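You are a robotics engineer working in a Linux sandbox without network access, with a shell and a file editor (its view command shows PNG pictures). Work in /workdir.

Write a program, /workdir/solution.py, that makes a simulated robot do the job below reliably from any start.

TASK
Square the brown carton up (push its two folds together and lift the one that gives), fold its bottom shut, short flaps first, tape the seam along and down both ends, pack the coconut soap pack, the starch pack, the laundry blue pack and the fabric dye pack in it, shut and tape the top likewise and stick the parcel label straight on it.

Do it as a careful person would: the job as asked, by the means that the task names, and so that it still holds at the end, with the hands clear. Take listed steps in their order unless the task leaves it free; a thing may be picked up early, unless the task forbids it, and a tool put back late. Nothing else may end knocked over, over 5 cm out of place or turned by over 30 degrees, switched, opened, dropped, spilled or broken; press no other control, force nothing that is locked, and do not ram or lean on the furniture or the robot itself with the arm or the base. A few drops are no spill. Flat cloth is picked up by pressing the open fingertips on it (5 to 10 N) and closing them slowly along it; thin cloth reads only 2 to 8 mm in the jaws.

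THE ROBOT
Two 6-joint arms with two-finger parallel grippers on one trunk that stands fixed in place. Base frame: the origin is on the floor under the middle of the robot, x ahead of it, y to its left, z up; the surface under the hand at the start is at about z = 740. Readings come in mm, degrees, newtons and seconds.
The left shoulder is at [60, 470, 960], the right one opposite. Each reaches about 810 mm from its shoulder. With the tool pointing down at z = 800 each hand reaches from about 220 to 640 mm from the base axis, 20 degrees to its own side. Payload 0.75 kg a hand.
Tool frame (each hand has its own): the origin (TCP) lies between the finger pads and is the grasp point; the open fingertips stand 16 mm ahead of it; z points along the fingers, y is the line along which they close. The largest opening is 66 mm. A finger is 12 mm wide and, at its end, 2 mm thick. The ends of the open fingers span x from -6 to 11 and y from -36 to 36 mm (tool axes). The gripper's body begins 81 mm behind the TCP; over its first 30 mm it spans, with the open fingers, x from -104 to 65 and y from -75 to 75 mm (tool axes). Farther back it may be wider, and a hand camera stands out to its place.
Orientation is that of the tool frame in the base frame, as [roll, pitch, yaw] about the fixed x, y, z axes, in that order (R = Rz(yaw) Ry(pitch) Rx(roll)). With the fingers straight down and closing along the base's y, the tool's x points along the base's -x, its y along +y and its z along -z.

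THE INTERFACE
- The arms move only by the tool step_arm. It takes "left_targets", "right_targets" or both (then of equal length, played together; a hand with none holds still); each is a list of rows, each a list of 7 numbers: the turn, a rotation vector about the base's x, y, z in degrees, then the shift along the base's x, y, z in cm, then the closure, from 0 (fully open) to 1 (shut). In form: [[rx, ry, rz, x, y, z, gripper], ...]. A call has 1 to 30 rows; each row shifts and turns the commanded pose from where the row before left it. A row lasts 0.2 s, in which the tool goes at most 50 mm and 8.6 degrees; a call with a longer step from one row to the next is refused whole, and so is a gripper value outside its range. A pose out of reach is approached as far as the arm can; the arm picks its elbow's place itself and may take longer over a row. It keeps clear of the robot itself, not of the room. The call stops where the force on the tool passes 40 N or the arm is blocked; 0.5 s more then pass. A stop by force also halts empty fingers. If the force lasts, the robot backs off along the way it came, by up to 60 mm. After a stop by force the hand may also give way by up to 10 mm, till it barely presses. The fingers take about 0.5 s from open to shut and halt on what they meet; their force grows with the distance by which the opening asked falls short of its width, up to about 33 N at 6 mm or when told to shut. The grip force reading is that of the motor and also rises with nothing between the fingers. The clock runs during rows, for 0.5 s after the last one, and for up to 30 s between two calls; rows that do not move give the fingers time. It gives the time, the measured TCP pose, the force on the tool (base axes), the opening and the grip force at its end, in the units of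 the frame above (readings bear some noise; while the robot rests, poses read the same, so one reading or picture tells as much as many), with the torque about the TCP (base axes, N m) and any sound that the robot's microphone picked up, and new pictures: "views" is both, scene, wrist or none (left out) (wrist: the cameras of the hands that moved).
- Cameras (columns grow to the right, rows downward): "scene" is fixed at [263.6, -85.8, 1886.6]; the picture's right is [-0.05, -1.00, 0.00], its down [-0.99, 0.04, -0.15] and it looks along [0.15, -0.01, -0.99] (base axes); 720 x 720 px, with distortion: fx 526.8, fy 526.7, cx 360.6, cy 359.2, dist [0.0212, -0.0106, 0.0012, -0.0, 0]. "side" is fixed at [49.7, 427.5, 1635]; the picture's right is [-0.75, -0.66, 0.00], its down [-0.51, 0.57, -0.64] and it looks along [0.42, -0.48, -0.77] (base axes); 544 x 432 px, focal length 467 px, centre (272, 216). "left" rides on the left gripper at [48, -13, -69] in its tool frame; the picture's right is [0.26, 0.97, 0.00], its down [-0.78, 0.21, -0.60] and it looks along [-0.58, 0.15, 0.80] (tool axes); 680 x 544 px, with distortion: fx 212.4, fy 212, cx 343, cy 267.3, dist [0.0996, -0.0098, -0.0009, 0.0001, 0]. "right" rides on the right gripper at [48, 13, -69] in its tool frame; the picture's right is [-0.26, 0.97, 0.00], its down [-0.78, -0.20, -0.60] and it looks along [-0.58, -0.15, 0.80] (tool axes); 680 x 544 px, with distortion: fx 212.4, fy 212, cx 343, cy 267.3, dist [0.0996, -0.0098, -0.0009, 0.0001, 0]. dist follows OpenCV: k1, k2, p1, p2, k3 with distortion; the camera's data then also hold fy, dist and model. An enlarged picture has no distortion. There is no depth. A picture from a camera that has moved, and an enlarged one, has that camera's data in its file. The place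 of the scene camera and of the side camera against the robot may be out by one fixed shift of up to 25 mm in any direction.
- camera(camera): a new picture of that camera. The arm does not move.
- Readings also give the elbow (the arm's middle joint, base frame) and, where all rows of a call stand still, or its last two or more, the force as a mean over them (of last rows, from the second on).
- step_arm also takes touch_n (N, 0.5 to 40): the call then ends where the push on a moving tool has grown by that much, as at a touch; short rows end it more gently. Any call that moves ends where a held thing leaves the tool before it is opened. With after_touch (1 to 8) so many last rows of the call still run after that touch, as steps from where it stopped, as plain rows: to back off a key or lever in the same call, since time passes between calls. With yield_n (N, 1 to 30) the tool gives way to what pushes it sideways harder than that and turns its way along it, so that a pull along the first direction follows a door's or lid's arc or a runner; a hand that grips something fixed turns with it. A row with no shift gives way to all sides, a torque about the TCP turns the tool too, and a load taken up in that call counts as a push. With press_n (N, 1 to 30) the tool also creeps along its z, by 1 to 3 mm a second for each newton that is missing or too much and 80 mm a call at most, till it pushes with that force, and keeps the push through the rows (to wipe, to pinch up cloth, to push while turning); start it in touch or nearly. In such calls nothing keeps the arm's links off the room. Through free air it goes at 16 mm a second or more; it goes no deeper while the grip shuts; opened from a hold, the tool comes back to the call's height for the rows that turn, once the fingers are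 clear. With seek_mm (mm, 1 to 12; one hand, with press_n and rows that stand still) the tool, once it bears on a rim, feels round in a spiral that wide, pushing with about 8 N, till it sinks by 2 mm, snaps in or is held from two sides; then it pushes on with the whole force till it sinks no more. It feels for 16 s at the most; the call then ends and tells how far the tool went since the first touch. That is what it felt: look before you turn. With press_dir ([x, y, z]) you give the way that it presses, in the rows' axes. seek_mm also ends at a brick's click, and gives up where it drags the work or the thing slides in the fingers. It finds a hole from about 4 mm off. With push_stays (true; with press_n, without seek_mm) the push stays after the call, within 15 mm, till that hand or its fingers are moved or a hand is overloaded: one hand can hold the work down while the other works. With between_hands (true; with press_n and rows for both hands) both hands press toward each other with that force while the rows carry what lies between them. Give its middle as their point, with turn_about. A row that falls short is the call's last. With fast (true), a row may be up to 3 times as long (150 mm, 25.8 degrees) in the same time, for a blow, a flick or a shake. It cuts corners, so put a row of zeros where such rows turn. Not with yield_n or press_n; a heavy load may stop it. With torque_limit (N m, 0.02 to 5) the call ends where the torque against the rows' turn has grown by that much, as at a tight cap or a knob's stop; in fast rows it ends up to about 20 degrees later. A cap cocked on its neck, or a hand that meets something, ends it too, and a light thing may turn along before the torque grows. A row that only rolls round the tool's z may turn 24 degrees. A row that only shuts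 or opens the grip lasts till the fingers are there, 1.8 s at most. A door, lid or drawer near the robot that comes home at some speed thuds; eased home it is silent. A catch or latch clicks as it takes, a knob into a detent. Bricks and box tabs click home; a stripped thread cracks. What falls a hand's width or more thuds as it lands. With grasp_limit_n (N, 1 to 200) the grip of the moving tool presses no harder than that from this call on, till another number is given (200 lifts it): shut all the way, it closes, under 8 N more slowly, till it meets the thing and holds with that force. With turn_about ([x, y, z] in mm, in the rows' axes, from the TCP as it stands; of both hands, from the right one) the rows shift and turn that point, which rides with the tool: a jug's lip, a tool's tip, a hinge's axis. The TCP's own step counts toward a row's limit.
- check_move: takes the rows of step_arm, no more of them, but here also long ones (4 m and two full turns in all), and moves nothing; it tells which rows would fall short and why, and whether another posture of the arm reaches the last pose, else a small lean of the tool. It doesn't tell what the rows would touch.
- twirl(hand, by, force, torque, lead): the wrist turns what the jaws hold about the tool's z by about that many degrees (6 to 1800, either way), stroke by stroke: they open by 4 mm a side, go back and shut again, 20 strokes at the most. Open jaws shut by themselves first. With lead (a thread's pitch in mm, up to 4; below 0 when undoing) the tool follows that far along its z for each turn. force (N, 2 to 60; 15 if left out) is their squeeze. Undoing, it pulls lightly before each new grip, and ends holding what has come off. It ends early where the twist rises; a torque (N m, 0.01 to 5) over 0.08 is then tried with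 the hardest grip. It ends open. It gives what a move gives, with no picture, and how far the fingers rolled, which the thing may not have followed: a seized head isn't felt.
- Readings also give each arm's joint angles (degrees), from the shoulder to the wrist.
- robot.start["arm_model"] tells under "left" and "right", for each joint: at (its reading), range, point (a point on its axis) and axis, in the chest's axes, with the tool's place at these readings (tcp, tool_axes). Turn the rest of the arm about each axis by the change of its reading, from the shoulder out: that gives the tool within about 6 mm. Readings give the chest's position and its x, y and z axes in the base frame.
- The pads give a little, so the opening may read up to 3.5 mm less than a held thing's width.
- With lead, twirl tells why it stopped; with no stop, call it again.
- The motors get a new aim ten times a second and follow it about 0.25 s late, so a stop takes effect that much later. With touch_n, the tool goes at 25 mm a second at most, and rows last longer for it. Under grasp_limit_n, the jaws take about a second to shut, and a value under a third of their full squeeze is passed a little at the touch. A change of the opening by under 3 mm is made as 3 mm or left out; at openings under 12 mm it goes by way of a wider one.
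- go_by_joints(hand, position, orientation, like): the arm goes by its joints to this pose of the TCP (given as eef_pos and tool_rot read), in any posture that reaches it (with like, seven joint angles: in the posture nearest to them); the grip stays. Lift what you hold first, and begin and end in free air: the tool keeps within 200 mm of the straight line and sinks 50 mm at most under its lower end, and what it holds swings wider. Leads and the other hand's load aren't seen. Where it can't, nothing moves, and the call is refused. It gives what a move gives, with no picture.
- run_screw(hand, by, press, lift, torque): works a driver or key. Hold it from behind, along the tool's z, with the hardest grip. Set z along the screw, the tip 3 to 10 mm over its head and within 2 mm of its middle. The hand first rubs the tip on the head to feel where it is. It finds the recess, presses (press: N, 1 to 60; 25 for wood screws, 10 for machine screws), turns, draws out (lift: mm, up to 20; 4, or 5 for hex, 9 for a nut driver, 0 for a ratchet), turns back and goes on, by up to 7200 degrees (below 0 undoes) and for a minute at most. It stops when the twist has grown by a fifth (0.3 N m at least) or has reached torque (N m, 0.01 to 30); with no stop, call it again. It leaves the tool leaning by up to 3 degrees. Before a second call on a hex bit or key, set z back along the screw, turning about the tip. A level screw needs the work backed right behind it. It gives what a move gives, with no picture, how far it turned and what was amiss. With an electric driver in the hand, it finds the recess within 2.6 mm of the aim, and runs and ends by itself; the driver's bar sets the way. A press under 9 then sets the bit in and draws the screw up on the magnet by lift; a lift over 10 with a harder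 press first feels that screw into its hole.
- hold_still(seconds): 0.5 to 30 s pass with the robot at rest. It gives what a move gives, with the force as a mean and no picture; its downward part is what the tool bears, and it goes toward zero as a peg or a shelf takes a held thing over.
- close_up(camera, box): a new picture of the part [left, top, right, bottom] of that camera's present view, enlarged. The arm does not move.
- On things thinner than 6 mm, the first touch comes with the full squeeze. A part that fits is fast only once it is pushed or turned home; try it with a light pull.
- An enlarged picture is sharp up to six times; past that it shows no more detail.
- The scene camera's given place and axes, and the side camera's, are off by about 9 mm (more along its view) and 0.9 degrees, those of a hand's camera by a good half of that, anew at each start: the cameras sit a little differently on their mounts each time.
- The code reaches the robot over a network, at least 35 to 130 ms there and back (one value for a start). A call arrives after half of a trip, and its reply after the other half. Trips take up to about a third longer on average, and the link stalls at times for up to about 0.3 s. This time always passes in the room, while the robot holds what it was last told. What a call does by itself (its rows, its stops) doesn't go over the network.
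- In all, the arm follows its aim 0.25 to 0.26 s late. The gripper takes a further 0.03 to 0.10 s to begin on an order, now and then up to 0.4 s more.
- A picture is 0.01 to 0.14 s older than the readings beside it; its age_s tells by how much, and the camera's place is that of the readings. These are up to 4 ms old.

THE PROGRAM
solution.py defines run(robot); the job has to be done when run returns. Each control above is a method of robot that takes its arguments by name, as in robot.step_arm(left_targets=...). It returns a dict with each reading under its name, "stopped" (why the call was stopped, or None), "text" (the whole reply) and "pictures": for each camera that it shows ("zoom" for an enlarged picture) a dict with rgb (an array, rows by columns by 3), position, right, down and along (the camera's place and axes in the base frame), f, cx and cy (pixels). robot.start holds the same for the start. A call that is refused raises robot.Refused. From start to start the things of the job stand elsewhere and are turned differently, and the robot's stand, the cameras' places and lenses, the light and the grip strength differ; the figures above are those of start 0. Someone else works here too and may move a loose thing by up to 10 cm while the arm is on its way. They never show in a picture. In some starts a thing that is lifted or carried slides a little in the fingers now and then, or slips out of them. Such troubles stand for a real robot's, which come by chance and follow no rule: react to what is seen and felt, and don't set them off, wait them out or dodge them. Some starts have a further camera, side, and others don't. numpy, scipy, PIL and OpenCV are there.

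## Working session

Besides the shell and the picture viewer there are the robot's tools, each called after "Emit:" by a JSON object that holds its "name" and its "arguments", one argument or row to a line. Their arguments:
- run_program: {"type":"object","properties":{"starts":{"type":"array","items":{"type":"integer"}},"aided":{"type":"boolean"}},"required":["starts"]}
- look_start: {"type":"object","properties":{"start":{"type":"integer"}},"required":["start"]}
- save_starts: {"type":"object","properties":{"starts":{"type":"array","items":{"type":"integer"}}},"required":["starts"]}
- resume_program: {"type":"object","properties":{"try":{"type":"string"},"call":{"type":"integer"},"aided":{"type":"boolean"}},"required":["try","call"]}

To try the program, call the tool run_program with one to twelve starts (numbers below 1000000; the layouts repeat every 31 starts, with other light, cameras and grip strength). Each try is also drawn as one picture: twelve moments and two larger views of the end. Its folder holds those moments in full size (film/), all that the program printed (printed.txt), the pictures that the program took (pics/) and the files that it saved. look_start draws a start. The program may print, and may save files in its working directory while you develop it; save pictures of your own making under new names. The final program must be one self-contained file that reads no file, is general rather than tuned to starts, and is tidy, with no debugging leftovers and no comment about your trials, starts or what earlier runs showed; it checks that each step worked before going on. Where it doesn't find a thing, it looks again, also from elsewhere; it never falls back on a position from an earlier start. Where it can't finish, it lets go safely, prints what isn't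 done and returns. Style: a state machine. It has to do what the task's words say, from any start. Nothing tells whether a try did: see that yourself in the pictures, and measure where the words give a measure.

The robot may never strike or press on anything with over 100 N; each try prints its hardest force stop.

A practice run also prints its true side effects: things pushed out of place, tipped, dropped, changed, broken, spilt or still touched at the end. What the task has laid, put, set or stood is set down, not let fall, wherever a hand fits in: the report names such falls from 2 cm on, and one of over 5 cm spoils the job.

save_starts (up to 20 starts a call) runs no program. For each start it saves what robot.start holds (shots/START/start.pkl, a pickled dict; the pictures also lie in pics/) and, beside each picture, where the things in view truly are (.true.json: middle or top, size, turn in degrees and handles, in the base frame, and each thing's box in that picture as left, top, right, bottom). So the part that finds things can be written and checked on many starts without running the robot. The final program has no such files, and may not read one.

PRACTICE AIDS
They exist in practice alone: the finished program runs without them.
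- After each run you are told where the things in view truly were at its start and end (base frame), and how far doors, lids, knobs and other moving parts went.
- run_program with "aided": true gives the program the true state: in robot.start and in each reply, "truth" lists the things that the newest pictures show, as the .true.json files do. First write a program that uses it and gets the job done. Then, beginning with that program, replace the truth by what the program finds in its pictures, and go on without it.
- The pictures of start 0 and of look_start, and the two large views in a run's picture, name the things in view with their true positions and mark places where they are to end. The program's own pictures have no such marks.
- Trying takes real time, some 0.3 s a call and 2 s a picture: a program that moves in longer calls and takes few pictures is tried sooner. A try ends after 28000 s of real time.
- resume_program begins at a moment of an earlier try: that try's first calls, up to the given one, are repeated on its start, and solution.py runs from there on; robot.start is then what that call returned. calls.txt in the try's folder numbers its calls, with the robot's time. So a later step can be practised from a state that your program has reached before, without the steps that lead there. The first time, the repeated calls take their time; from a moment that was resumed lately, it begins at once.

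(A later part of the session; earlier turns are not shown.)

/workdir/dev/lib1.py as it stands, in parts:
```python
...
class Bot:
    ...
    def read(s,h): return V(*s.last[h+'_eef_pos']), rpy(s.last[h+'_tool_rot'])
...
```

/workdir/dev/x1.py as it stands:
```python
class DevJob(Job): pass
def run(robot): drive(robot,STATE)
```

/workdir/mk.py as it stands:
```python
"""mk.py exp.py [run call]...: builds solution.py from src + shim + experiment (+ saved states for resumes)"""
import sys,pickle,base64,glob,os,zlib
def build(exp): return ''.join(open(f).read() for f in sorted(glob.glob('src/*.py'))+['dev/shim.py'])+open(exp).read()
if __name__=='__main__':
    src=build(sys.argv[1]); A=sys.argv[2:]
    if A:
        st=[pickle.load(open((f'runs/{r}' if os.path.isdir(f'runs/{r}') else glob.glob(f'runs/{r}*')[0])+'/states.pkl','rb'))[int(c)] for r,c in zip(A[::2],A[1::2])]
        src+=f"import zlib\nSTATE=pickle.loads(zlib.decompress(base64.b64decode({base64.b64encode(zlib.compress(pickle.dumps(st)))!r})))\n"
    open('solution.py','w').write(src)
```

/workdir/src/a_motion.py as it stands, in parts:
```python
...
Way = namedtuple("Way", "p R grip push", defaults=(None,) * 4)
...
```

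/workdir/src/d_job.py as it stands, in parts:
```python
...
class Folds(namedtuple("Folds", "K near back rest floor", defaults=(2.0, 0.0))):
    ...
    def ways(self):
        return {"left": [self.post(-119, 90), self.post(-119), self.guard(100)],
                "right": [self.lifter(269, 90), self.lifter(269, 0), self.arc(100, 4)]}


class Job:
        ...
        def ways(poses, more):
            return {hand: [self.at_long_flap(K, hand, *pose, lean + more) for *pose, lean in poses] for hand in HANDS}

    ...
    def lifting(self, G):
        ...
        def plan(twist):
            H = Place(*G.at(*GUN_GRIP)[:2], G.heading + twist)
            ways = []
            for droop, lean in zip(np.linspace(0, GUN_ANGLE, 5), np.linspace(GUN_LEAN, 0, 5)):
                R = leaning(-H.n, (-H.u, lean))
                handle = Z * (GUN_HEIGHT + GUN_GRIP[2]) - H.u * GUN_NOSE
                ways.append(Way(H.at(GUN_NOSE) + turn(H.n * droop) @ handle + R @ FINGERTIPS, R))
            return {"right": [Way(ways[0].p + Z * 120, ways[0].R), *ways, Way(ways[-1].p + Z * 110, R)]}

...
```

View /workdir/v/a.png

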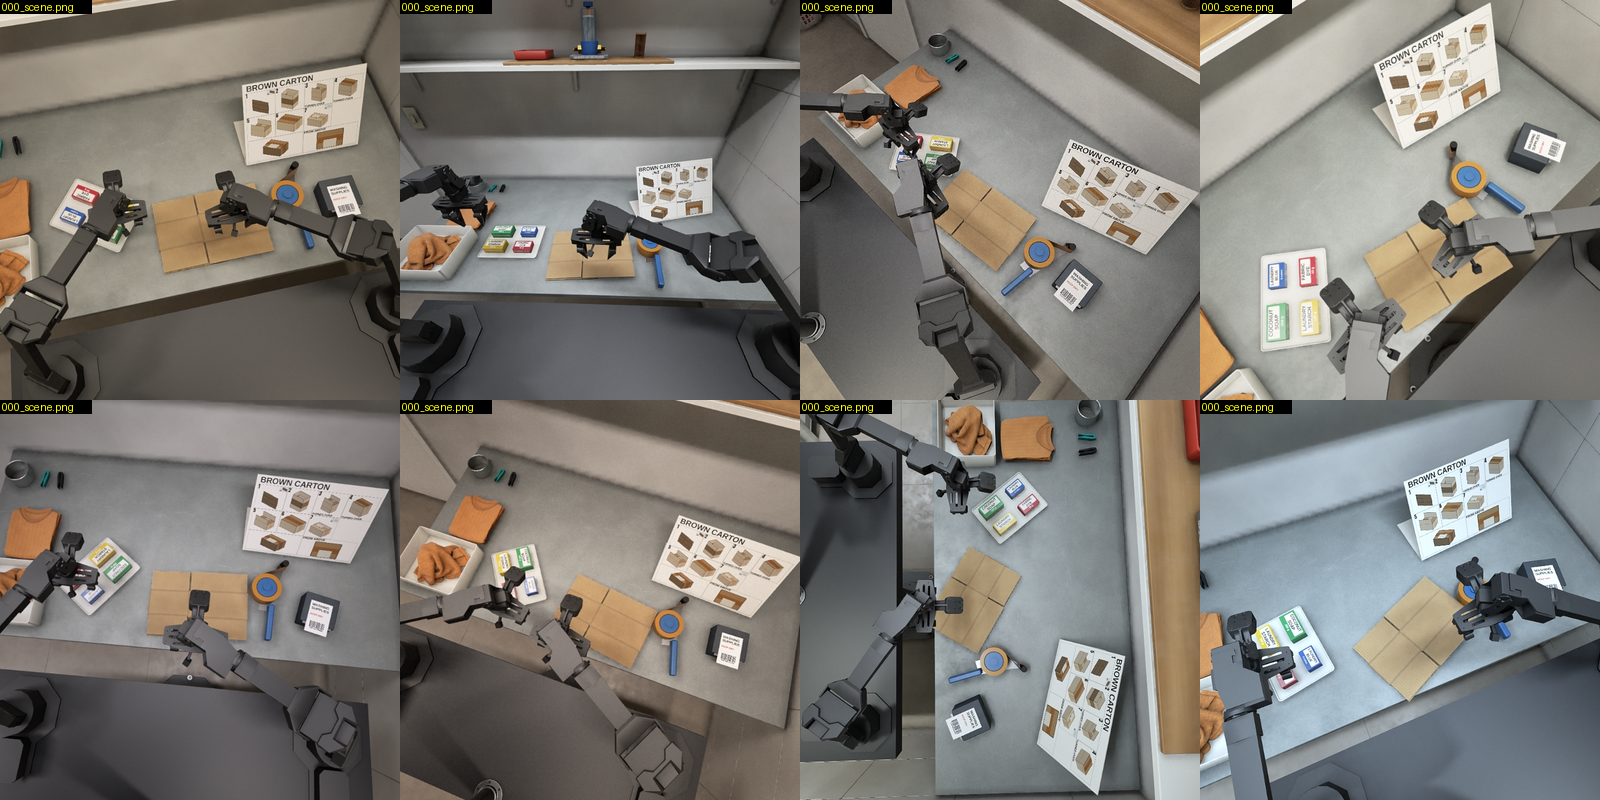

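```bash
cd /workdir && python3 - <<'E'
s=open('src/d_job.py').read()
s=s.replace("Way(ways[-1].p + Z * 110, R)]}","Way(ways[-1].p + Z * 100 + X * 35, R)]}")
open('src/d_job.py','w').write(s)
E
python3 dev/dry.py dev/x1.py > /tmp/dry.txt 2>&1; head -3 /tmp/dry.txt | cut -c1-200; grep -E "gun" /tmp/dry.txt | cut -c1-150; python3 mk.py dev/x1.py; python3 dev/fake.py 3 | tail -2; cp -r src src_061
```

```text
t 809.4000000000001 pics 157
calibrateB reach 597(12) q3 140(19) marg 12(23) q5 22(5) gap 671(0) low 82(30) 
surveyB reach 525(0) q3 109(0) marg 35(0) q5 80(0) low 303(0) 
fetch_gunB reach 565(30) q3 145(17) marg 2(12) q5 12(17) low 89(6) box 24(25) 
lay_gun_downB reach 577(25) q3 135(19) marg 2(12) q5 12(19) low 87(6) box -2(1) ('right', array([218., -16., 293.]), 'fabric dye pack')
tidy_gunB reach 490(30) q3 129(19) marg 16(1) q5 39(19) low 216(28) box 59(25) 
fetch_gunT reach 565(30) q3 135(19) marg 2(12) q5 12(19) low 89(6) box 37(25) 
lay_gun_downT reach 565(30) q3 135(19) marg 2(12) q5 12(19) low 87(6) box 14(1) ('right', array([218., -16., 293.]), 'fabric dye pack')
tidy_gunT reach 490(30) q3 129(19) marg 16(1) q5 39(19) low 216(28) box 84(25) 
UNDONE []
cpu 29.740220308303833
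```

Emit:
{"name": "run_program", "arguments": {
  "starts": [0,1,2,3,4,5,6,7,8,9,11,17],
  "aided": true
}}

```text
start 0: the program ran to its end; ended at 386 s after 191 calls; force stops 0; side effects: none; picture: runs/061_start0/film.png
truly, at the start (base frame, mm): brown carton middle [407.0, -59.0, 742.0], turned -99.0 degrees; coconut soap pack middle [347.0, 238.0, 762.0], turned 37.0 degrees; brown carton inside top [363.0, -53.0, 818.0], turned -99.0 degrees; starch pack middle [400.0, 168.0, 761.0], turned 37.0 degrees; laundry blue pack middle [449.0, 315.0, 759.0], turned 37.0 degrees; fabric dye pack middle [502.0, 245.0, 758.0], turned 37.0 degrees; parcel label middle [483.0, -575.0, 815.0], turned -115.0 degrees; goods tray middle [425.0, 241.0, 745.0], turned -53.0 degrees; brown carton back bottom flap middle [296.0, -194.0, 751.0], turned to 0.0 degrees (shut 90.0, open 0.0); brown carton back wall middle [384.0, -208.0, 751.0], turned to 178.0 degrees (shut 90.0, open 0.0); brown carton front bottom flap middle [319.0, -46.0, 742.0], turned to 0.0 degrees (shut 90.0, open 0.0); brown carton left bottom flap middle [328.0, -12.0, 748.0], turned to 0.0 degrees (shut 90.0, open 0.0); brown carton left wall middle [412.0, -25.0, 748.0], turned to 2.0 degrees (shut 90.0, open 0.0); brown carton back top flap middle [472.0, -221.0, 751.0], turned to 0.0 degrees (shut 90.0, open 0.0); brown carton front top flap middle [495.0, -73.0, 742.0], turned to 0.0 degrees (shut 90.0, open 0.0); brown carton left top flap middle [496.0, -38.0, 748.0], turned to 0.0 degrees (shut 90.0, open 0.0)
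truly, at the end (base frame, mm): brown carton middle [278.0, -42.0, 866.0], turned -22.0 degrees; coconut soap pack middle [347.0, 238.0, 762.0], turned 37.0 degrees; brown carton inside top [307.0, 29.0, 911.0], turned -22.0 degrees; starch pack middle [400.0, 168.0, 761.0], turned 37.0 degrees; laundry blue pack middle [449.0, 315.0, 759.0], turned 37.0 degrees; fabric dye pack middle [502.0, 245.0, 758.0], turned 37.0 degrees; parcel label middle [483.0, -575.0, 815.0], turned -115.0 degrees; blue tape gun middle [476.0, -408.0, 769.0], turned -6.0 degrees; brown carton back bottom flap middle [318.0, 67.0, 917.0], turned to 90.4 degrees (shut 90.0, open 0.0); brown carton back wall middle [332.0, 102.0, 866.0], turned to 88.5 degrees (shut 90.0, open 0.0); brown carton left bottom flap middle [237.0, 59.0, 907.0], turned to 99.4 degrees (shut 90.0, open 0.0); label feeder middle [506.0, -586.0, 777.0], turned -115.0 degrees; brown carton right bottom flap middle [374.0, 2.0, 906.0], turned to 100.2 degrees (shut 90.0, open 0.0); brown carton front bottom flap middle [293.0, -6.0, 917.0], turned to 90.3 degrees (shut 90.0, open 0.0); brown carton left wall middle [201.0, 72.0, 866.0], turned to 91.5 degrees (shut 90.0, open 0.0); brown carton right wall middle [409.0, -11.0, 866.0], turned to 91.5 degrees (shut 90.0, open 0.0)
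truly, parts that move: brown carton back bottom flap turns from 90 (shut) to 0 (open) degrees: 0 at the start, -7.8 to 91 on the way, 90.4 at the end; brown carton back wall turns from 90 (shut) to 0 (open) degrees: 178 at the start, 45 to 178 on the way, 88.5 at the end; brown carton front bottom flap turns from 90 (shut) to 0 (open) degrees: 0 at the start, -1.5 to 90.9 on the way, 90.3 at the end; brown carton left bottom flap turns from 90 (shut) to 0 (open) degrees: 0 at the start, 0 to 163.5 on the way, 99.4 at the end; brown carton left wall turns from 90 (shut) to 0 (open) degrees: 2 at the start, 2 to 135 on the way, 91.5 at the end; brown carton back top flap turns from 90 (shut) to 0 (open) degrees: 0 at the start, -1.7 to 1 on the way, 0.6 at the end; brown carton front top flap turns from 90 (shut) to 0 (open) degrees: 0 at the start, 0 to 1.6 on the way, 0.9 at the end; brown carton left top flap turns from 90 (shut) to 0 (open) degrees: 0 at the start, 0 to 0 on the way, -0 at the end
tape_seam: stopped in row 18 (right hand): the arm was blocked; the commanded pose is now the measured one.
tape_seam: stopped in row 17 (right hand): the arm was blocked; the commanded pose is now the measured one.
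tape_seam: stopped in row 13 (right hand): the arm was blocked; the commanded pose is now the measured one.
tape_seam: stopped in row 12 (right hand): the arm was blocked; the commanded pose is now the measured one.

start 1: the program ran to its end; ended at 947 s after 476 calls; force stops 0; side effects: none; picture: runs/061_start1/film.png
truly, at the start (base frame, mm): brown carton middle [471.0, -69.0, 742.0], turned -98.0 degrees; coconut soap pack middle [592.0, 258.0, 762.0], turned -145.0 degrees; brown carton inside top [427.0, -63.0, 818.0], turned -98.0 degrees; starch pack middle [541.0, 330.0, 761.0], turned -145.0 degrees; laundry blue pack middle [487.0, 184.0, 759.0], turned -145.0 degrees; fabric dye pack middle [436.0, 256.0, 758.0], turned -145.0 degrees; parcel label middle [486.0, -620.0, 815.0], turned -89.0 degrees; brown carton left bottom flap middle [392.0, -22.0, 748.0], turned to 0.0 degrees (shut 90.0, open 0.0); brown carton front bottom flap middle [383.0, -56.0, 742.0], turned to 0.0 degrees (shut 90.0, open 0.0); brown carton left wall middle [476.0, -34.0, 748.0], turned to 2.0 degrees (shut 90.0, open 0.0); brown carton back bottom flap middle [362.0, -205.0, 751.0], turned to 0.0 degrees (shut 90.0, open 0.0); goods tray middle [514.0, 257.0, 745.0], turned 125.0 degrees; brown carton left top flap middle [560.0, -46.0, 748.0], turned to 0.0 degrees (shut 90.0, open 0.0); brown carton back wall middle [450.0, -217.0, 751.0], turned to 178.0 degrees (shut 90.0, open 0.0); brown carton front top flap middle [559.0, -82.0, 742.0], turned to 0.0 degrees (shut 90.0, open 0.0); brown carton back top flap middle [537.0, -230.0, 751.0], turned to 0.0 degrees (shut 90.0, open 0.0)
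truly, at the end (base frame, mm): brown carton middle [333.0, -71.0, 792.0], turned 150.0 degrees; coconut soap pack middle [399.0, -63.0, 765.0], turned 152.0 degrees; brown carton inside top [372.0, -5.0, 748.0], turned 150.0 degrees; starch pack middle [432.0, -3.0, 764.0], turned 151.0 degrees; laundry blue pack middle [313.0, -5.0, 762.0], turned 149.0 degrees; fabric dye pack middle [348.0, 54.0, 761.0], turned 149.0 degrees; parcel label middle [382.0, 22.0, 845.0], turned -118.0 degrees; blue tape gun middle [482.0, -406.0, 769.0], turned 15.0 degrees; brown carton back top flap middle [392.0, 28.0, 843.0], turned to 90.4 degrees (shut 90.0, open 0.0); brown carton right top flap middle [308.0, 32.0, 838.0], turned to 91.5 degrees (shut 90.0, open 0.0); label feeder middle [512.0, -619.0, 777.0], turned -88.0 degrees; brown carton front top flap middle [352.0, -38.0, 843.0], turned to 90.4 degrees (shut 90.0, open 0.0); brown carton back wall middle [411.0, 61.0, 792.0], turned to 89.7 degrees (shut 90.0, open 0.0); brown carton left top flap middle [436.0, -42.0, 838.0], turned to 91.3 degrees (shut 90.0, open 0.0); goods tray middle [514.0, 257.0, 745.0], turned 125.0 degrees; brown carton right wall middle [276.0, 52.0, 792.0], turned to 90.3 degrees (shut 90.0, open 0.0)
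truly, parts that move: brown carton left bottom flap turns from 90 (shut) to 0 (open) degrees: 0 at the start, 0 to 163 on the way, 89.7 at the end; brown carton front bottom flap turns from 90 (shut) to 0 (open) degrees: 0 at the start, -1.5 to 90.7 on the way, 90 at the end; brown carton left wall turns from 90 (shut) to 0 (open) degrees: 2 at the start, 2 to 135 on the way, 90.3 at the end; brown carton back bottom flap turns from 90 (shut) to 0 (open) degrees: 0 at the start, -8 to 90.9 on the way, 90 at the end; brown carton left top flap turns from 90 (shut) to 0 (open) degrees: 0 at the start, 0 to 136.7 on the way, 91.3 at the end; brown carton back wall turns from 90 (shut) to 0 (open) degrees: 178 at the start, 45 to 178 on the way, 89.7 at the end; brown carton front top flap turns from 90 (shut) to 0 (open) degrees: 0 at the start, -61.3 to 90.8 on the way, 90.4 at the end; brown carton back top flap turns from 90 (shut) to 0 (open) degrees: 0 at the start, -73.1 to 90.8 on the way, 90.4 at the end

start 2: the program ran to its end; ended at 940 s after 469 calls; force stops 0; side effects: none; picture: runs/061_start2/film.png
truly, at the start (base frame, mm): brown carton middle [475.0, 11.0, 742.0], turned -94.0 degrees; coconut soap pack middle [490.0, 284.0, 762.0], turned 84.0 degrees; brown carton inside top [430.0, 14.0, 818.0], turned -94.0 degrees; starch pack middle [577.0, 275.0, 761.0], turned 84.0 degrees; laundry blue pack middle [503.0, 411.0, 759.0], turned 84.0 degrees; fabric dye pack middle [590.0, 402.0, 758.0], turned 84.0 degrees; parcel label middle [526.0, -507.0, 815.0], turned -119.0 degrees; brown carton back bottom flap middle [375.0, -133.0, 751.0], turned to 0.0 degrees (shut 90.0, open 0.0); brown carton back wall middle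 [464.0, -139.0, 751.0], turned to 178.0 degrees (shut 90.0, open 0.0); goods tray middle [540.0, 343.0, 745.0], turned -6.0 degrees; brown carton front bottom flap middle [386.0, 17.0, 742.0], turned to 0.0 degrees (shut 90.0, open 0.0); brown carton left bottom flap middle [393.0, 52.0, 748.0], turned to 0.0 degrees (shut 90.0, open 0.0); brown carton left wall middle [477.0, 46.0, 748.0], turned to 2.0 degrees (shut 90.0, open 0.0); brown carton back top flap middle [553.0, -145.0, 751.0], turned to 0.0 degrees (shut 90.0, open 0.0); blue tape gun middle [487.0, -321.0, 769.0], turned -10.0 degrees; brown carton left top flap middle [562.0, 40.0, 748.0], turned to 0.0 degrees (shut 90.0, open 0.0)
truly, at the end (base frame, mm): brown carton middle [323.0, -80.0, 792.0], turned 153.0 degrees; coconut soap pack middle [391.0, -74.0, 765.0], turned -23.0 degrees; brown carton inside top [358.0, -11.0, 748.0], turned 153.0 degrees; starch pack middle [420.0, -4.0, 764.0], turned 154.0 degrees; laundry blue pack middle [305.0, -21.0, 762.0], turned -27.0 degrees; fabric dye pack middle [331.0, 36.0, 761.0], turned -28.0 degrees; parcel label middle [362.0, 8.0, 845.0], turned -111.0 degrees; blue tape gun middle [497.0, -325.0, 769.0], turned -12.0 degrees; label feeder middle [549.0, -519.0, 777.0], turned -119.0 degrees; brown carton front top flap middle [340.0, -46.0, 843.0], turned to 90.0 degrees (shut 90.0, open 0.0); brown carton back top flap middle [375.0, 23.0, 843.0], turned to 90.0 degrees (shut 90.0, open 0.0); brown carton right top flap middle [292.0, 21.0, 839.0], turned to 89.7 degrees (shut 90.0, open 0.0); brown carton left top flap middle [424.0, -44.0, 839.0], turned to 89.7 degrees (shut 90.0, open 0.0); brown carton back wall middle [393.0, 57.0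, 792.0], turned to 89.8 degrees (shut 90.0, open 0.0); goods tray middle [540.0, 343.0, 745.0], turned -6.0 degrees; brown carton left wall middle [458.0, -61.0, 792.0], turned to 90.2 degrees (shut 90.0, open 0.0)
truly, parts that move: brown carton back bottom flap turns from 90 (shut) to 0 (open) degrees: 0 at the start, -7.2 to 91.2 on the way, 90 at the end; brown carton back wall turns from 90 (shut) to 0 (open) degrees: 178 at the start, 45 to 178 on the way, 89.8 at the end; brown carton front bottom flap turns from 90 (shut) to 0 (open) degrees: 0 at the start, -1.5 to 91.1 on the way, 90 at the end; brown carton left bottom flap turns from 90 (shut) to 0 (open) degrees: 0 at the start, 0 to 163 on the way, 89.7 at the end; brown carton left wall turns from 90 (shut) to 0 (open) degrees: 2 at the start, 2 to 135 on the way, 90.2 at the end; brown carton back top flap turns from 90 (shut) to 0 (open) degrees: 0 at the start, -78 to 90.7 on the way, 90 at the end; brown carton left top flap turns from 90 (shut) to 0 (open) degrees: 0 at the start, 0 to 136.7 on the way, 89.7 at the end; brown carton front top flap turns from 90 (shut) to 0 (open) degrees: 0 at the start, -65.8 to 90.7 on the way, 90 at the end
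fetch_pack: the laundry blue pack is not in the fingers.

start 3: the program ran to its end; ended at 958 s after 486 calls; force stops 1, the hardest at 41 N; side effects: none; picture: runs/061_start3/film.png
truly, at the start (base frame, mm): brown carton middle [416.0, -8.0, 742.0], turned -86.0 degrees; coconut soap pack middle [645.0, 218.0, 762.0], turned -168.0 degrees; brown carton inside top [372.0, -11.0, 818.0], turned -86.0 degrees; starch pack middle [626.0, 304.0, 761.0], turned -168.0 degrees; laundry blue pack middle [520.0, 191.0, 759.0], turned -168.0 degrees; fabric dye pack middle [501.0, 277.0, 758.0], turned -168.0 degrees; parcel label middle [451.0, -530.0, 815.0], turned -75.0 degrees; orange t-shirt middle [404.0, 634.0, 776.0], its own corners (two of the hem, then the upper outer ends) [[325.0, 630.0, 745.0], [397.0, 638.0, 745.0], [453.0, 536.0, 745.0], [349.0, 711.0, 745.0]], the middle of its top edge [488.0, 611.0, 749.0], 20% lying open; white wash basket middle [401.0, 625.0, 780.0], turned -90.0 degrees; brown carton back bottom flap middle [338.0, -163.0, 751.0], turned to 0.0 degrees (shut 90.0, open 0.0); brown carton front bottom flap middle [327.0, -14.0, 742.0], turned to 0.0 degrees (shut 90.0, open 0.0); brown carton left bottom flap middle [329.0, 21.0, 748.0], turned to 0.0 degrees (shut 90.0, open 0.0); brown carton back wall middle [427.0, -157.0, 751.0], turned to 178.0 degrees (shut 90.0, open 0.0); brown carton left wall middle [414.0, 27.0, 748.0], turned to 2.0 degrees (shut 90.0, open 0.0); brown carton right bottom flap middle [344.0, -198.0, 744.0], turned to -0.0 degrees (shut 90.0, open 0.0); brown carton back top flap middle [515.0, -151.0, 751.0], turned to 0.0 degrees (shut 90.0, open 0.0)
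truly, at the end (base frame, mm): brown carton middle [331.0, -79.0, 792.0], turned 151.0 degrees; coconut soap pack middle [397.0, -72.0, 765.0], turned 156.0 degrees; brown carton inside top [368.0, -12.0, 748.0], turned 151.0 degrees; starch pack middle [429.0, -8.0, 764.0], turned 154.0 degrees; laundry blue pack middle [311.0, -16.0, 762.0], turned 151.0 degrees; fabric dye pack middle [344.0, 40.0, 761.0], turned 151.0 degrees; parcel label middle [376.0, 17.0, 845.0], turned -119.0 degrees; blue tape gun middle [432.0, -328.0, 769.0], turned -9.0 degrees; label feeder middle [476.0, -523.0, 777.0], turned -75.0 degrees; brown carton front top flap middle [349.0, -45.0, 843.0], turned to 90.4 degrees (shut 90.0, open 0.0); brown carton back top flap middle [387.0, 22.0, 843.0], turned to 90.4 degrees (shut 90.0, open 0.0); brown carton right top flap middle [303.0, 23.0, 838.0], turned to 91.8 degrees (shut 90.0, open 0.0); brown carton left top flap middle [433.0, -47.0, 838.0], turned to 91.6 degrees (shut 90.0, open 0.0); brown carton back wall middle [406.0, 55.0, 792.0], turned to 89.7 degrees (shut 90.0, open 0.0); brown carton left wall middle [466.0, -66.0, 792.0], turned to 90.3 degrees (shut 90.0, open 0.0); brown carton right wall middle [270.0, 42.0, 792.0], turned to 90.3 degrees (shut 90.0, open 0.0)
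truly, parts that move: brown carton back bottom flap turns from 90 (shut) to 0 (open) degrees: 0 at the start, -7.3 to 90.9 on the way, 90 at the end; brown carton front bottom flap turns from 90 (shut) to 0 (open) degrees: 0 at the start, -1.5 to 90.7 on the way, 90 at the end; brown carton left bottom flap turns from 90 (shut) to 0 (open) degrees: 0 at the start, 0 to 164.4 on the way, 89.7 at the end; brown carton back wall turns from 90 (shut) to 0 (open) degrees: 178 at the start, 45 to 178 on the way, 89.7 at the end; brown carton left wall turns from 90 (shut) to 0 (open) degrees: 2 at the start, 2 to 135 on the way, 90.3 at the end; brown carton right bottom flap turns from 90 (shut) to 0 (open) degrees: -0 at the start, -0 to 157.7 on the way, 89.7 at the end; brown carton back top flap turns from 90 (shut) to 0 (open) degrees: 0 at the start, -77.7 to 90.7 on the way, 90.4 at the end; brown carton front top flap turns from 90 (shut) to 0 (open) degrees: 0 at the start, -66.6 to 90.7 on the way, 90.4 at the end
square: stopped in row 7 (right hand): the force on the tool passed its limit at 41 N (the readings are from after the stop); the commanded pose is now the measured one.

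start 4: the program ran to its end; ended at 943 s after 470 calls; force stops 0; side effects: none; picture: runs/061_start4/film.png
truly, at the start (base frame, mm): brown carton middle [446.0, 40.0, 742.0], turned -90.0 degrees; coconut soap pack middle [499.0, 308.0, 762.0], turned 55.0 degrees; brown carton inside top [401.0, 40.0, 818.0], turned -90.0 degrees; starch pack middle [572.0, 259.0, 761.0], turned 55.0 degrees; laundry blue pack middle [572.0, 414.0, 759.0], turned 55.0 degrees; fabric dye pack middle [644.0, 364.0, 758.0], turned 55.0 degrees; parcel label middle [420.0, -472.0, 815.0], turned -90.0 degrees; brown carton back bottom flap middle [357.0, -110.0, 751.0], turned to 0.0 degrees (shut 90.0, open 0.0); brown carton back wall middle [446.0, -110.0, 751.0], turned to 178.0 degrees (shut 90.0, open 0.0); brown carton front bottom flap middle [357.0, 40.0, 742.0], turned to 0.0 degrees (shut 90.0, open 0.0); brown carton left bottom flap middle [361.0, 75.0, 748.0], turned to 0.0 degrees (shut 90.0, open 0.0); brown carton left wall middle [446.0, 75.0, 748.0], turned to 2.0 degrees (shut 90.0, open 0.0); brown carton back top flap middle [535.0, -110.0, 751.0], turned to 0.0 degrees (shut 90.0, open 0.0); goods tray middle [572.0, 336.0, 745.0], turned -35.0 degrees; brown carton left top flap middle [531.0, 75.0, 748.0], turned to 0.0 degrees (shut 90.0, open 0.0); brown carton front top flap middle [535.0, 40.0, 742.0], turned to 0.0 degrees (shut 90.0, open 0.0)
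truly, at the end (base frame, mm): brown carton middle [336.0, -91.0, 792.0], turned 153.0 degrees; coconut soap pack middle [405.0, -79.0, 765.0], turned -25.0 degrees; brown carton inside top [371.0, -23.0, 748.0], turned 153.0 degrees; starch pack middle [438.0, -20.0, 764.0], turned -25.0 degrees; laundry blue pack middle [319.0, -30.0, 762.0], turned -26.0 degrees; fabric dye pack middle [346.0, 26.0, 761.0], turned 154.0 degrees; parcel label middle [384.0, 7.0, 845.0], turned -118.0 degrees; label feeder middle [446.0, -472.0, 777.0], turned -90.0 degrees; blue tape gun middle [453.0, -314.0, 769.0], turned 0.0 degrees; brown carton front top flap middle [353.0, -57.0, 843.0], turned to 90.3 degrees (shut 90.0, open 0.0); brown carton left top flap middle [438.0, -57.0, 839.0], turned to 90.0 degrees (shut 90.0, open 0.0); brown carton back top flap middle [390.0, 11.0, 843.0], turned to 90.3 degrees (shut 90.0, open 0.0); brown carton right top flap middle [306.0, 10.0, 839.0], turned to 90.0 degrees (shut 90.0, open 0.0); brown carton back wall middle [408.0, 45.0, 792.0], turned to 89.4 degrees (shut 90.0, open 0.0); brown carton left wall middle [471.0, -74.0, 792.0], turned to 90.6 degrees (shut 90.0, open 0.0); brown carton right wall middle [273.0, 28.0, 792.0], turned to 90.6 degrees (shut 90.0, open 0.0)
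truly, parts that move: brown carton back bottom flap turns from 90 (shut) to 0 (open) degrees: 0 at the start, -8.1 to 90.7 on the way, 90 at the end; brown carton back wall turns from 90 (shut) to 0 (open) degrees: 178 at the start, 45 to 178 on the way, 89.4 at the end; brown carton front bottom flap turns from 90 (shut) to 0 (open) degrees: 0 at the start, -1.5 to 90.5 on the way, 90 at the end; brown carton left bottom flap turns from 90 (shut) to 0 (open) degrees: 0 at the start, 0 to 163.4 on the way, 89.7 at the end; brown carton left wall turns from 90 (shut) to 0 (open) degrees: 2 at the start, 2 to 135 on the way, 90.6 at the end; brown carton back top flap turns from 90 (shut) to 0 (open) degrees: 0 at the start, -71 to 90.5 on the way, 90.3 at the end; brown carton left top flap turns from 90 (shut) to 0 (open) degrees: 0 at the start, 0 to 136.7 on the way, 90 at the end; brown carton front top flap turns from 90 (shut) to 0 (open) degrees: 0 at the start, -63.2 to 90.5 on the way, 90.3 at the end

start 5: the program ran to its end; ended at 919 s after 461 calls; force stops 0; side effects: none; picture: runs/061_start5/film.png
truly, at the start (base frame, mm): brown carton middle [453.0, 85.0, 742.0], turned -94.0 degrees; coconut soap pack middle [590.0, 357.0, 762.0], turned -153.0 degrees; brown carton inside top [408.0, 89.0, 818.0], turned -94.0 degrees; starch pack middle [550.0, 435.0, 761.0], turned -153.0 degrees; laundry blue pack middle [476.0, 299.0, 759.0], turned -153.0 degrees; fabric dye pack middle [436.0, 377.0, 758.0], turned -153.0 degrees; parcel label middle [483.0, -486.0, 815.0], turned -70.0 degrees; brown carton left bottom flap middle [371.0, 127.0, 748.0], turned to 0.0 degrees (shut 90.0, open 0.0); goods tray middle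 [513.0, 367.0, 745.0], turned 117.0 degrees; brown carton back bottom flap middle [353.0, -58.0, 751.0], turned to 0.0 degrees (shut 90.0, open 0.0); brown carton left wall middle [455.0, 120.0, 748.0], turned to 2.0 degrees (shut 90.0, open 0.0); brown carton right bottom flap middle [354.0, -93.0, 744.0], turned to -0.0 degrees (shut 90.0, open 0.0); brown carton front bottom flap middle [364.0, 92.0, 742.0], turned to 0.1 degrees (shut 90.0, open 0.0); brown carton back wall middle [442.0, -64.0, 751.0], turned to 178.0 degrees (shut 90.0, open 0.0); brown carton left top flap middle [540.0, 114.0, 748.0], turned to 0.0 degrees (shut 90.0, open 0.0); brown carton front top flap middle [541.0, 79.0, 742.0], turned to 0.1 degrees (shut 90.0, open 0.0)
truly, at the end (base frame, mm): brown carton middle [332.0, -79.0, 792.0], turned 152.0 degrees; coconut soap pack middle [402.0, -71.0, 765.0], turned 156.0 degrees; brown carton inside top [368.0, -11.0, 748.0], turned 152.0 degrees; starch pack middle [431.0, -8.0, 764.0], turned 154.0 degrees; laundry blue pack middle [316.0, -20.0, 762.0], turned 152.0 degrees; fabric dye pack middle [344.0, 39.0, 761.0], turned 153.0 degrees; parcel label middle [374.0, 20.0, 845.0], turned -118.0 degrees; blue tape gun middle [445.0, -284.0, 769.0], turned 2.0 degrees; label feeder middle [507.0, -476.0, 777.0], turned -70.0 degrees; brown carton front top flap middle [350.0, -45.0, 843.0], turned to 90.3 degrees (shut 90.0, open 0.0); brown carton back top flap middle [387.0, 22.0, 843.0], turned to 90.3 degrees (shut 90.0, open 0.0); brown carton left top flap middle [434.0, -45.0, 839.0], turned to 90.1 degrees (shut 90.0, open 0.0); brown carton right top flap middle [303.0, 22.0, 839.0], turned to 90.3 degrees (shut 90.0,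 open 0.0); brown carton back wall middle [405.0, 56.0, 792.0], turned to 89.6 degrees (shut 90.0, open 0.0); goods tray middle [513.0, 367.0, 745.0], turned 117.0 degrees; brown carton left wall middle [468.0, -63.0, 792.0], turned to 90.4 degrees (shut 90.0, open 0.0)
truly, parts that move: brown carton left bottom flap turns from 90 (shut) to 0 (open) degrees: 0 at the start, 0 to 164.3 on the way, 89.7 at the end; brown carton back bottom flap turns from 90 (shut) to 0 (open) degrees: 0 at the start, -8.1 to 90.9 on the way, 90 at the end; brown carton left wall turns from 90 (shut) to 0 (open) degrees: 2 at the start, 2 to 135 on the way, 90.4 at the end; brown carton right bottom flap turns from 90 (shut) to 0 (open) degrees: -0 at the start, -0 to 157.3 on the way, 89.7 at the end; brown carton front bottom flap turns from 90 (shut) to 0 (open) degrees: 0.1 at the start, -1.5 to 90.9 on the way, 90 at the end; brown carton back wall turns from 90 (shut) to 0 (open) degrees: 178 at the start, 45 to 178 on the way, 89.6 at the end; brown carton left top flap turns from 90 (shut) to 0 (open) degrees: 0 at the start, 0 to 136.7 on the way, 90.1 at the end; brown carton front top flap turns from 90 (shut) to 0 (open) degrees: 0.1 at the start, -66.9 to 90.7 on the way, 90.3 at the end

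start 6: the program ran to its end; ended at 893 s after 466 calls; force stops 0; side effects: none; picture: runs/061_start6/film.png
truly, at the start (base frame, mm): brown carton middle [423.0, 54.0, 742.0], turned -92.0 degrees; coconut soap pack middle [449.0, 403.0, 762.0], turned -6.0 degrees; brown carton inside top [378.0, 55.0, 818.0], turned -92.0 degrees; starch pack middle [441.0, 315.0, 761.0], turned -6.0 degrees; laundry blue pack middle [577.0, 390.0, 759.0], turned -6.0 degrees; fabric dye pack middle [568.0, 303.0, 758.0], turned -6.0 degrees; parcel label middle [380.0, -461.0, 815.0], turned -112.0 degrees; goods tray middle [509.0, 353.0, 745.0], turned -96.0 degrees; brown carton left wall middle [424.0, 89.0, 748.0], turned to 2.0 degrees (shut 90.0, open 0.0); brown carton left bottom flap middle [339.0, 91.0, 748.0], turned to 0.0 degrees (shut 90.0, open 0.0); brown carton back bottom flap middle [330.0, -93.0, 751.0], turned to 0.0 degrees (shut 90.0, open 0.0); brown carton left top flap middle [509.0, 87.0, 748.0], turned to 0.0 degrees (shut 90.0, open 0.0); brown carton front bottom flap middle [334.0, 56.0, 742.0], turned to 0.0 degrees (shut 90.0, open 0.0); brown carton back wall middle [419.0, -96.0, 751.0], turned to 178.0 degrees (shut 90.0, open 0.0); brown carton front top flap middle [512.0, 51.0, 742.0], turned to 0.0 degrees (shut 90.0, open 0.0); brown carton back top flap middle [507.0, -99.0, 751.0], turned to 0.0 degrees (shut 90.0, open 0.0)
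truly, at the end (base frame, mm): brown carton middle [339.0, -83.0, 792.0], turned 152.0 degrees; coconut soap pack middle [409.0, -75.0, 765.0], turned -23.0 degrees; brown carton inside top [375.0, -15.0, 748.0], turned 152.0 degrees; starch pack middle [433.0, -10.0, 764.0], turned -25.0 degrees; laundry blue pack middle [317.0, -17.0, 762.0], turned -28.0 degrees; fabric dye pack middle [352.0, 37.0, 761.0], turned -27.0 degrees; parcel label middle [397.0, 9.0, 846.0], turned 62.0 degrees; label feeder middle [404.0, -471.0, 777.0], turned -112.0 degrees; blue tape gun middle [472.0, -293.0, 769.0], turned -6.0 degrees; brown carton front top flap middle [357.0, -49.0, 843.0], turned to 90.2 degrees (shut 90.0, open 0.0); brown carton left top flap middle [441.0, -50.0, 839.0], turned to 90.0 degrees (shut 90.0, open 0.0); brown carton back top flap middle [395.0, 18.0, 843.0], turned to 90.3 degrees (shut 90.0, open 0.0); brown carton right top flap middle [311.0, 19.0, 839.0], turned to 90.0 degrees (shut 90.0, open 0.0); goods tray middle [509.0, 353.0, 745.0], turned -96.0 degrees; brown carton back wall middle [413.0, 52.0, 792.0], turned to 89.6 degrees (shut 90.0, open 0.0); brown carton left wall middle [475.0, -68.0, 792.0], turned to 90.4 degrees (shut 90.0, open 0.0)
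truly, parts that move: brown carton left wall turns from 90 (shut) to 0 (open) degrees: 2 at the start, 2 to 135 on the way, 90.4 at the end; brown carton left bottom flap turns from 90 (shut) to 0 (open) degrees: 0 at the start, 0 to 154.6 on the way, 89.7 at the end; brown carton back bottom flap turns from 90 (shut) to 0 (open) degrees: 0 at the start, -7.1 to 90.7 on the way, 90 at the end; brown carton left top flap turns from 90 (shut) to 0 (open) degrees: 0 at the start, 0 to 136.7 on the way, 90 at the end; brown carton front bottom flap turns from 90 (shut) to 0 (open) degrees: 0 at the start, -1.5 to 90.6 on the way, 90 at the end; brown carton back wall turns from 90 (shut) to 0 (open) degrees: 178 at the start, 45 to 178 on the way, 89.6 at the end; brown carton front top flap turns from 90 (shut) to 0 (open) degrees: 0 at the start, -62.1 to 90.7 on the way, 90.2 at the end; brown carton back top flap turns from 90 (shut) to 0 (open) degrees: 0 at the start, -72.6 to 90.7 on the way, 90.3 at the end

start 7: the program ran to its end; ended at 963 s after 491 calls; force stops 0; side effects: none; picture: runs/061_start7/film.png
truly, at the start (base frame, mm): brown carton middle [472.0, 19.0, 742.0], turned -84.0 degrees; coconut soap pack middle [474.0, 427.0, 762.0], turned -64.0 degrees; brown carton inside top [428.0, 15.0, 818.0], turned -84.0 degrees; starch pack middle [395.0, 388.0, 761.0], turned -64.0 degrees; laundry blue pack middle [531.0, 312.0, 759.0], turned -64.0 degrees; fabric dye pack middle [452.0, 273.0, 758.0], turned -64.0 degrees; parcel label middle [477.0, -470.0, 815.0], turned -85.0 degrees; brown carton back bottom flap middle [399.0, -139.0, 751.0], turned to 0.0 degrees (shut 90.0, open 0.0); brown carton front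 bottom flap middle [384.0, 10.0, 742.0], turned to 0.0 degrees (shut 90.0, open 0.0); brown carton left bottom flap middle [384.0, 45.0, 748.0], turned to 0.0 degrees (shut 90.0, open 0.0); goods tray middle [463.0, 350.0, 745.0], turned -154.0 degrees; brown carton back wall middle [488.0, -130.0, 751.0], turned to 178.0 degrees (shut 90.0, open 0.0); brown carton left wall middle [469.0, 54.0, 748.0], turned to 2.0 degrees (shut 90.0, open 0.0); brown carton back top flap middle [576.0, -121.0, 751.0], turned to 0.0 degrees (shut 90.0, open 0.0); brown carton front top flap middle [561.0, 29.0, 742.0], turned to 0.0 degrees (shut 90.0, open 0.0); brown carton left top flap middle [553.0, 63.0, 748.0], turned to 0.0 degrees (shut 90.0, open 0.0)
truly, at the end (base frame, mm): brown carton middle [334.0, -86.0, 792.0], turned 153.0 degrees; coconut soap pack middle [401.0, -77.0, 765.0], turned -23.0 degrees; brown carton inside top [369.0, -18.0, 748.0], turned 153.0 degrees; starch pack middle [431.0, -12.0, 764.0], turned -24.0 degrees; laundry blue pack middle [314.0, -23.0, 762.0], turned 153.0 degrees; fabric dye pack middle [344.0, 35.0, 761.0], turned -27.0 degrees; parcel label middle [375.0, 13.0, 845.0], turned -116.0 degrees; label feeder middle [504.0, -468.0, 777.0], turned -86.0 degrees; blue tape gun middle [504.0, -307.0, 769.0], turned 2.0 degrees; brown carton front top flap middle [351.0, -52.0, 843.0], turned to 89.9 degrees (shut 90.0, open 0.0); goods tray middle [463.0, 350.0, 745.0], turned -154.0 degrees; brown carton back top flap middle [388.0, 16.0, 843.0], turned to 90.0 degrees (shut 90.0, open 0.0); brown carton left top flap middle [435.0, -52.0, 839.0], turned to 89.7 degrees (shut 90.0, open 0.0); brown carton right top flap middle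 [304.0, 15.0, 839.0], turned to 89.7 degrees (shut 90.0, open 0.0); brown carton back wall middle [405.0, 50.0, 792.0], turned to 89.5 degrees (shut 90.0, open 0.0); brown carton left wall middle [469.0, -69.0, 792.0], turned to 90.5 degrees (shut 90.0, open 0.0)
truly, parts that move: brown carton back bottom flap turns from 90 (shut) to 0 (open) degrees: 0 at the start, -6.4 to 90.8 on the way, 90 at the end; brown carton front bottom flap turns from 90 (shut) to 0 (open) degrees: 0 at the start, -1.5 to 90.8 on the way, 90 at the end; brown carton left bottom flap turns from 90 (shut) to 0 (open) degrees: 0 at the start, 0 to 163 on the way, 89.7 at the end; brown carton back wall turns from 90 (shut) to 0 (open) degrees: 178 at the start, 45 to 178 on the way, 89.5 at the end; brown carton left wall turns from 90 (shut) to 0 (open) degrees: 2 at the start, 2 to 135 on the way, 90.5 at the end; brown carton back top flap turns from 90 (shut) to 0 (open) degrees: 0 at the start, -75.7 to 90.7 on the way, 90 at the end; brown carton front top flap turns from 90 (shut) to 0 (open) degrees: 0 at the start, -63.8 to 90.7 on the way, 89.9 at the end; brown carton left top flap turns from 90 (shut) to 0 (open) degrees: 0 at the start, 0 to 136.7 on the way, 89.7 at the end
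tape_far_end: the tape did not stick to the far end.
tape_far_end: the tape did not stick to the far end.

start 8: the program ran to its end; ended at 450 s after 222 calls; force stops 0; side effects: none; picture: runs/061_start8/film.png
truly, at the start (base frame, mm): brown carton middle [421.0, 91.0, 742.0], turned -83.0 degrees; coconut soap pack middle [595.0, 307.0, 762.0], turned -170.0 degrees; brown carton inside top [377.0, 86.0, 818.0], turned -83.0 degrees; starch pack middle [580.0, 393.0, 761.0], turned -170.0 degrees; laundry blue pack middle [469.0, 285.0, 759.0], turned -170.0 degrees; fabric dye pack middle [454.0, 371.0, 758.0], turned -170.0 degrees; parcel label middle [378.0, -420.0, 815.0], turned -84.0 degrees; goods tray middle [524.0, 339.0, 745.0], turned 100.0 degrees; brown carton left top flap middle [502.0, 135.0, 748.0], turned to 0.0 degrees (shut 90.0, open 0.0); brown carton back bottom flap middle [350.0, -68.0, 751.0], turned to 0.0 degrees (shut 90.0, open 0.0); brown carton left wall middle [417.0, 126.0, 748.0], turned to 2.0 degrees (shut 90.0, open 0.0); brown carton front bottom flap middle [333.0, 81.0, 742.0], turned to 0.0 degrees (shut 90.0, open 0.0); brown carton left bottom flap middle [333.0, 116.0, 748.0], turned to 0.0 degrees (shut 90.0, open 0.0); brown carton front top flap middle [510.0, 101.0, 742.0], turned to 0.0 degrees (shut 90.0, open 0.0); brown carton back wall middle [439.0, -58.0, 751.0], turned to 178.0 degrees (shut 90.0, open 0.0); brown carton back top flap middle [527.0, -48.0, 751.0], turned to 0.0 degrees (shut 90.0, open 0.0)
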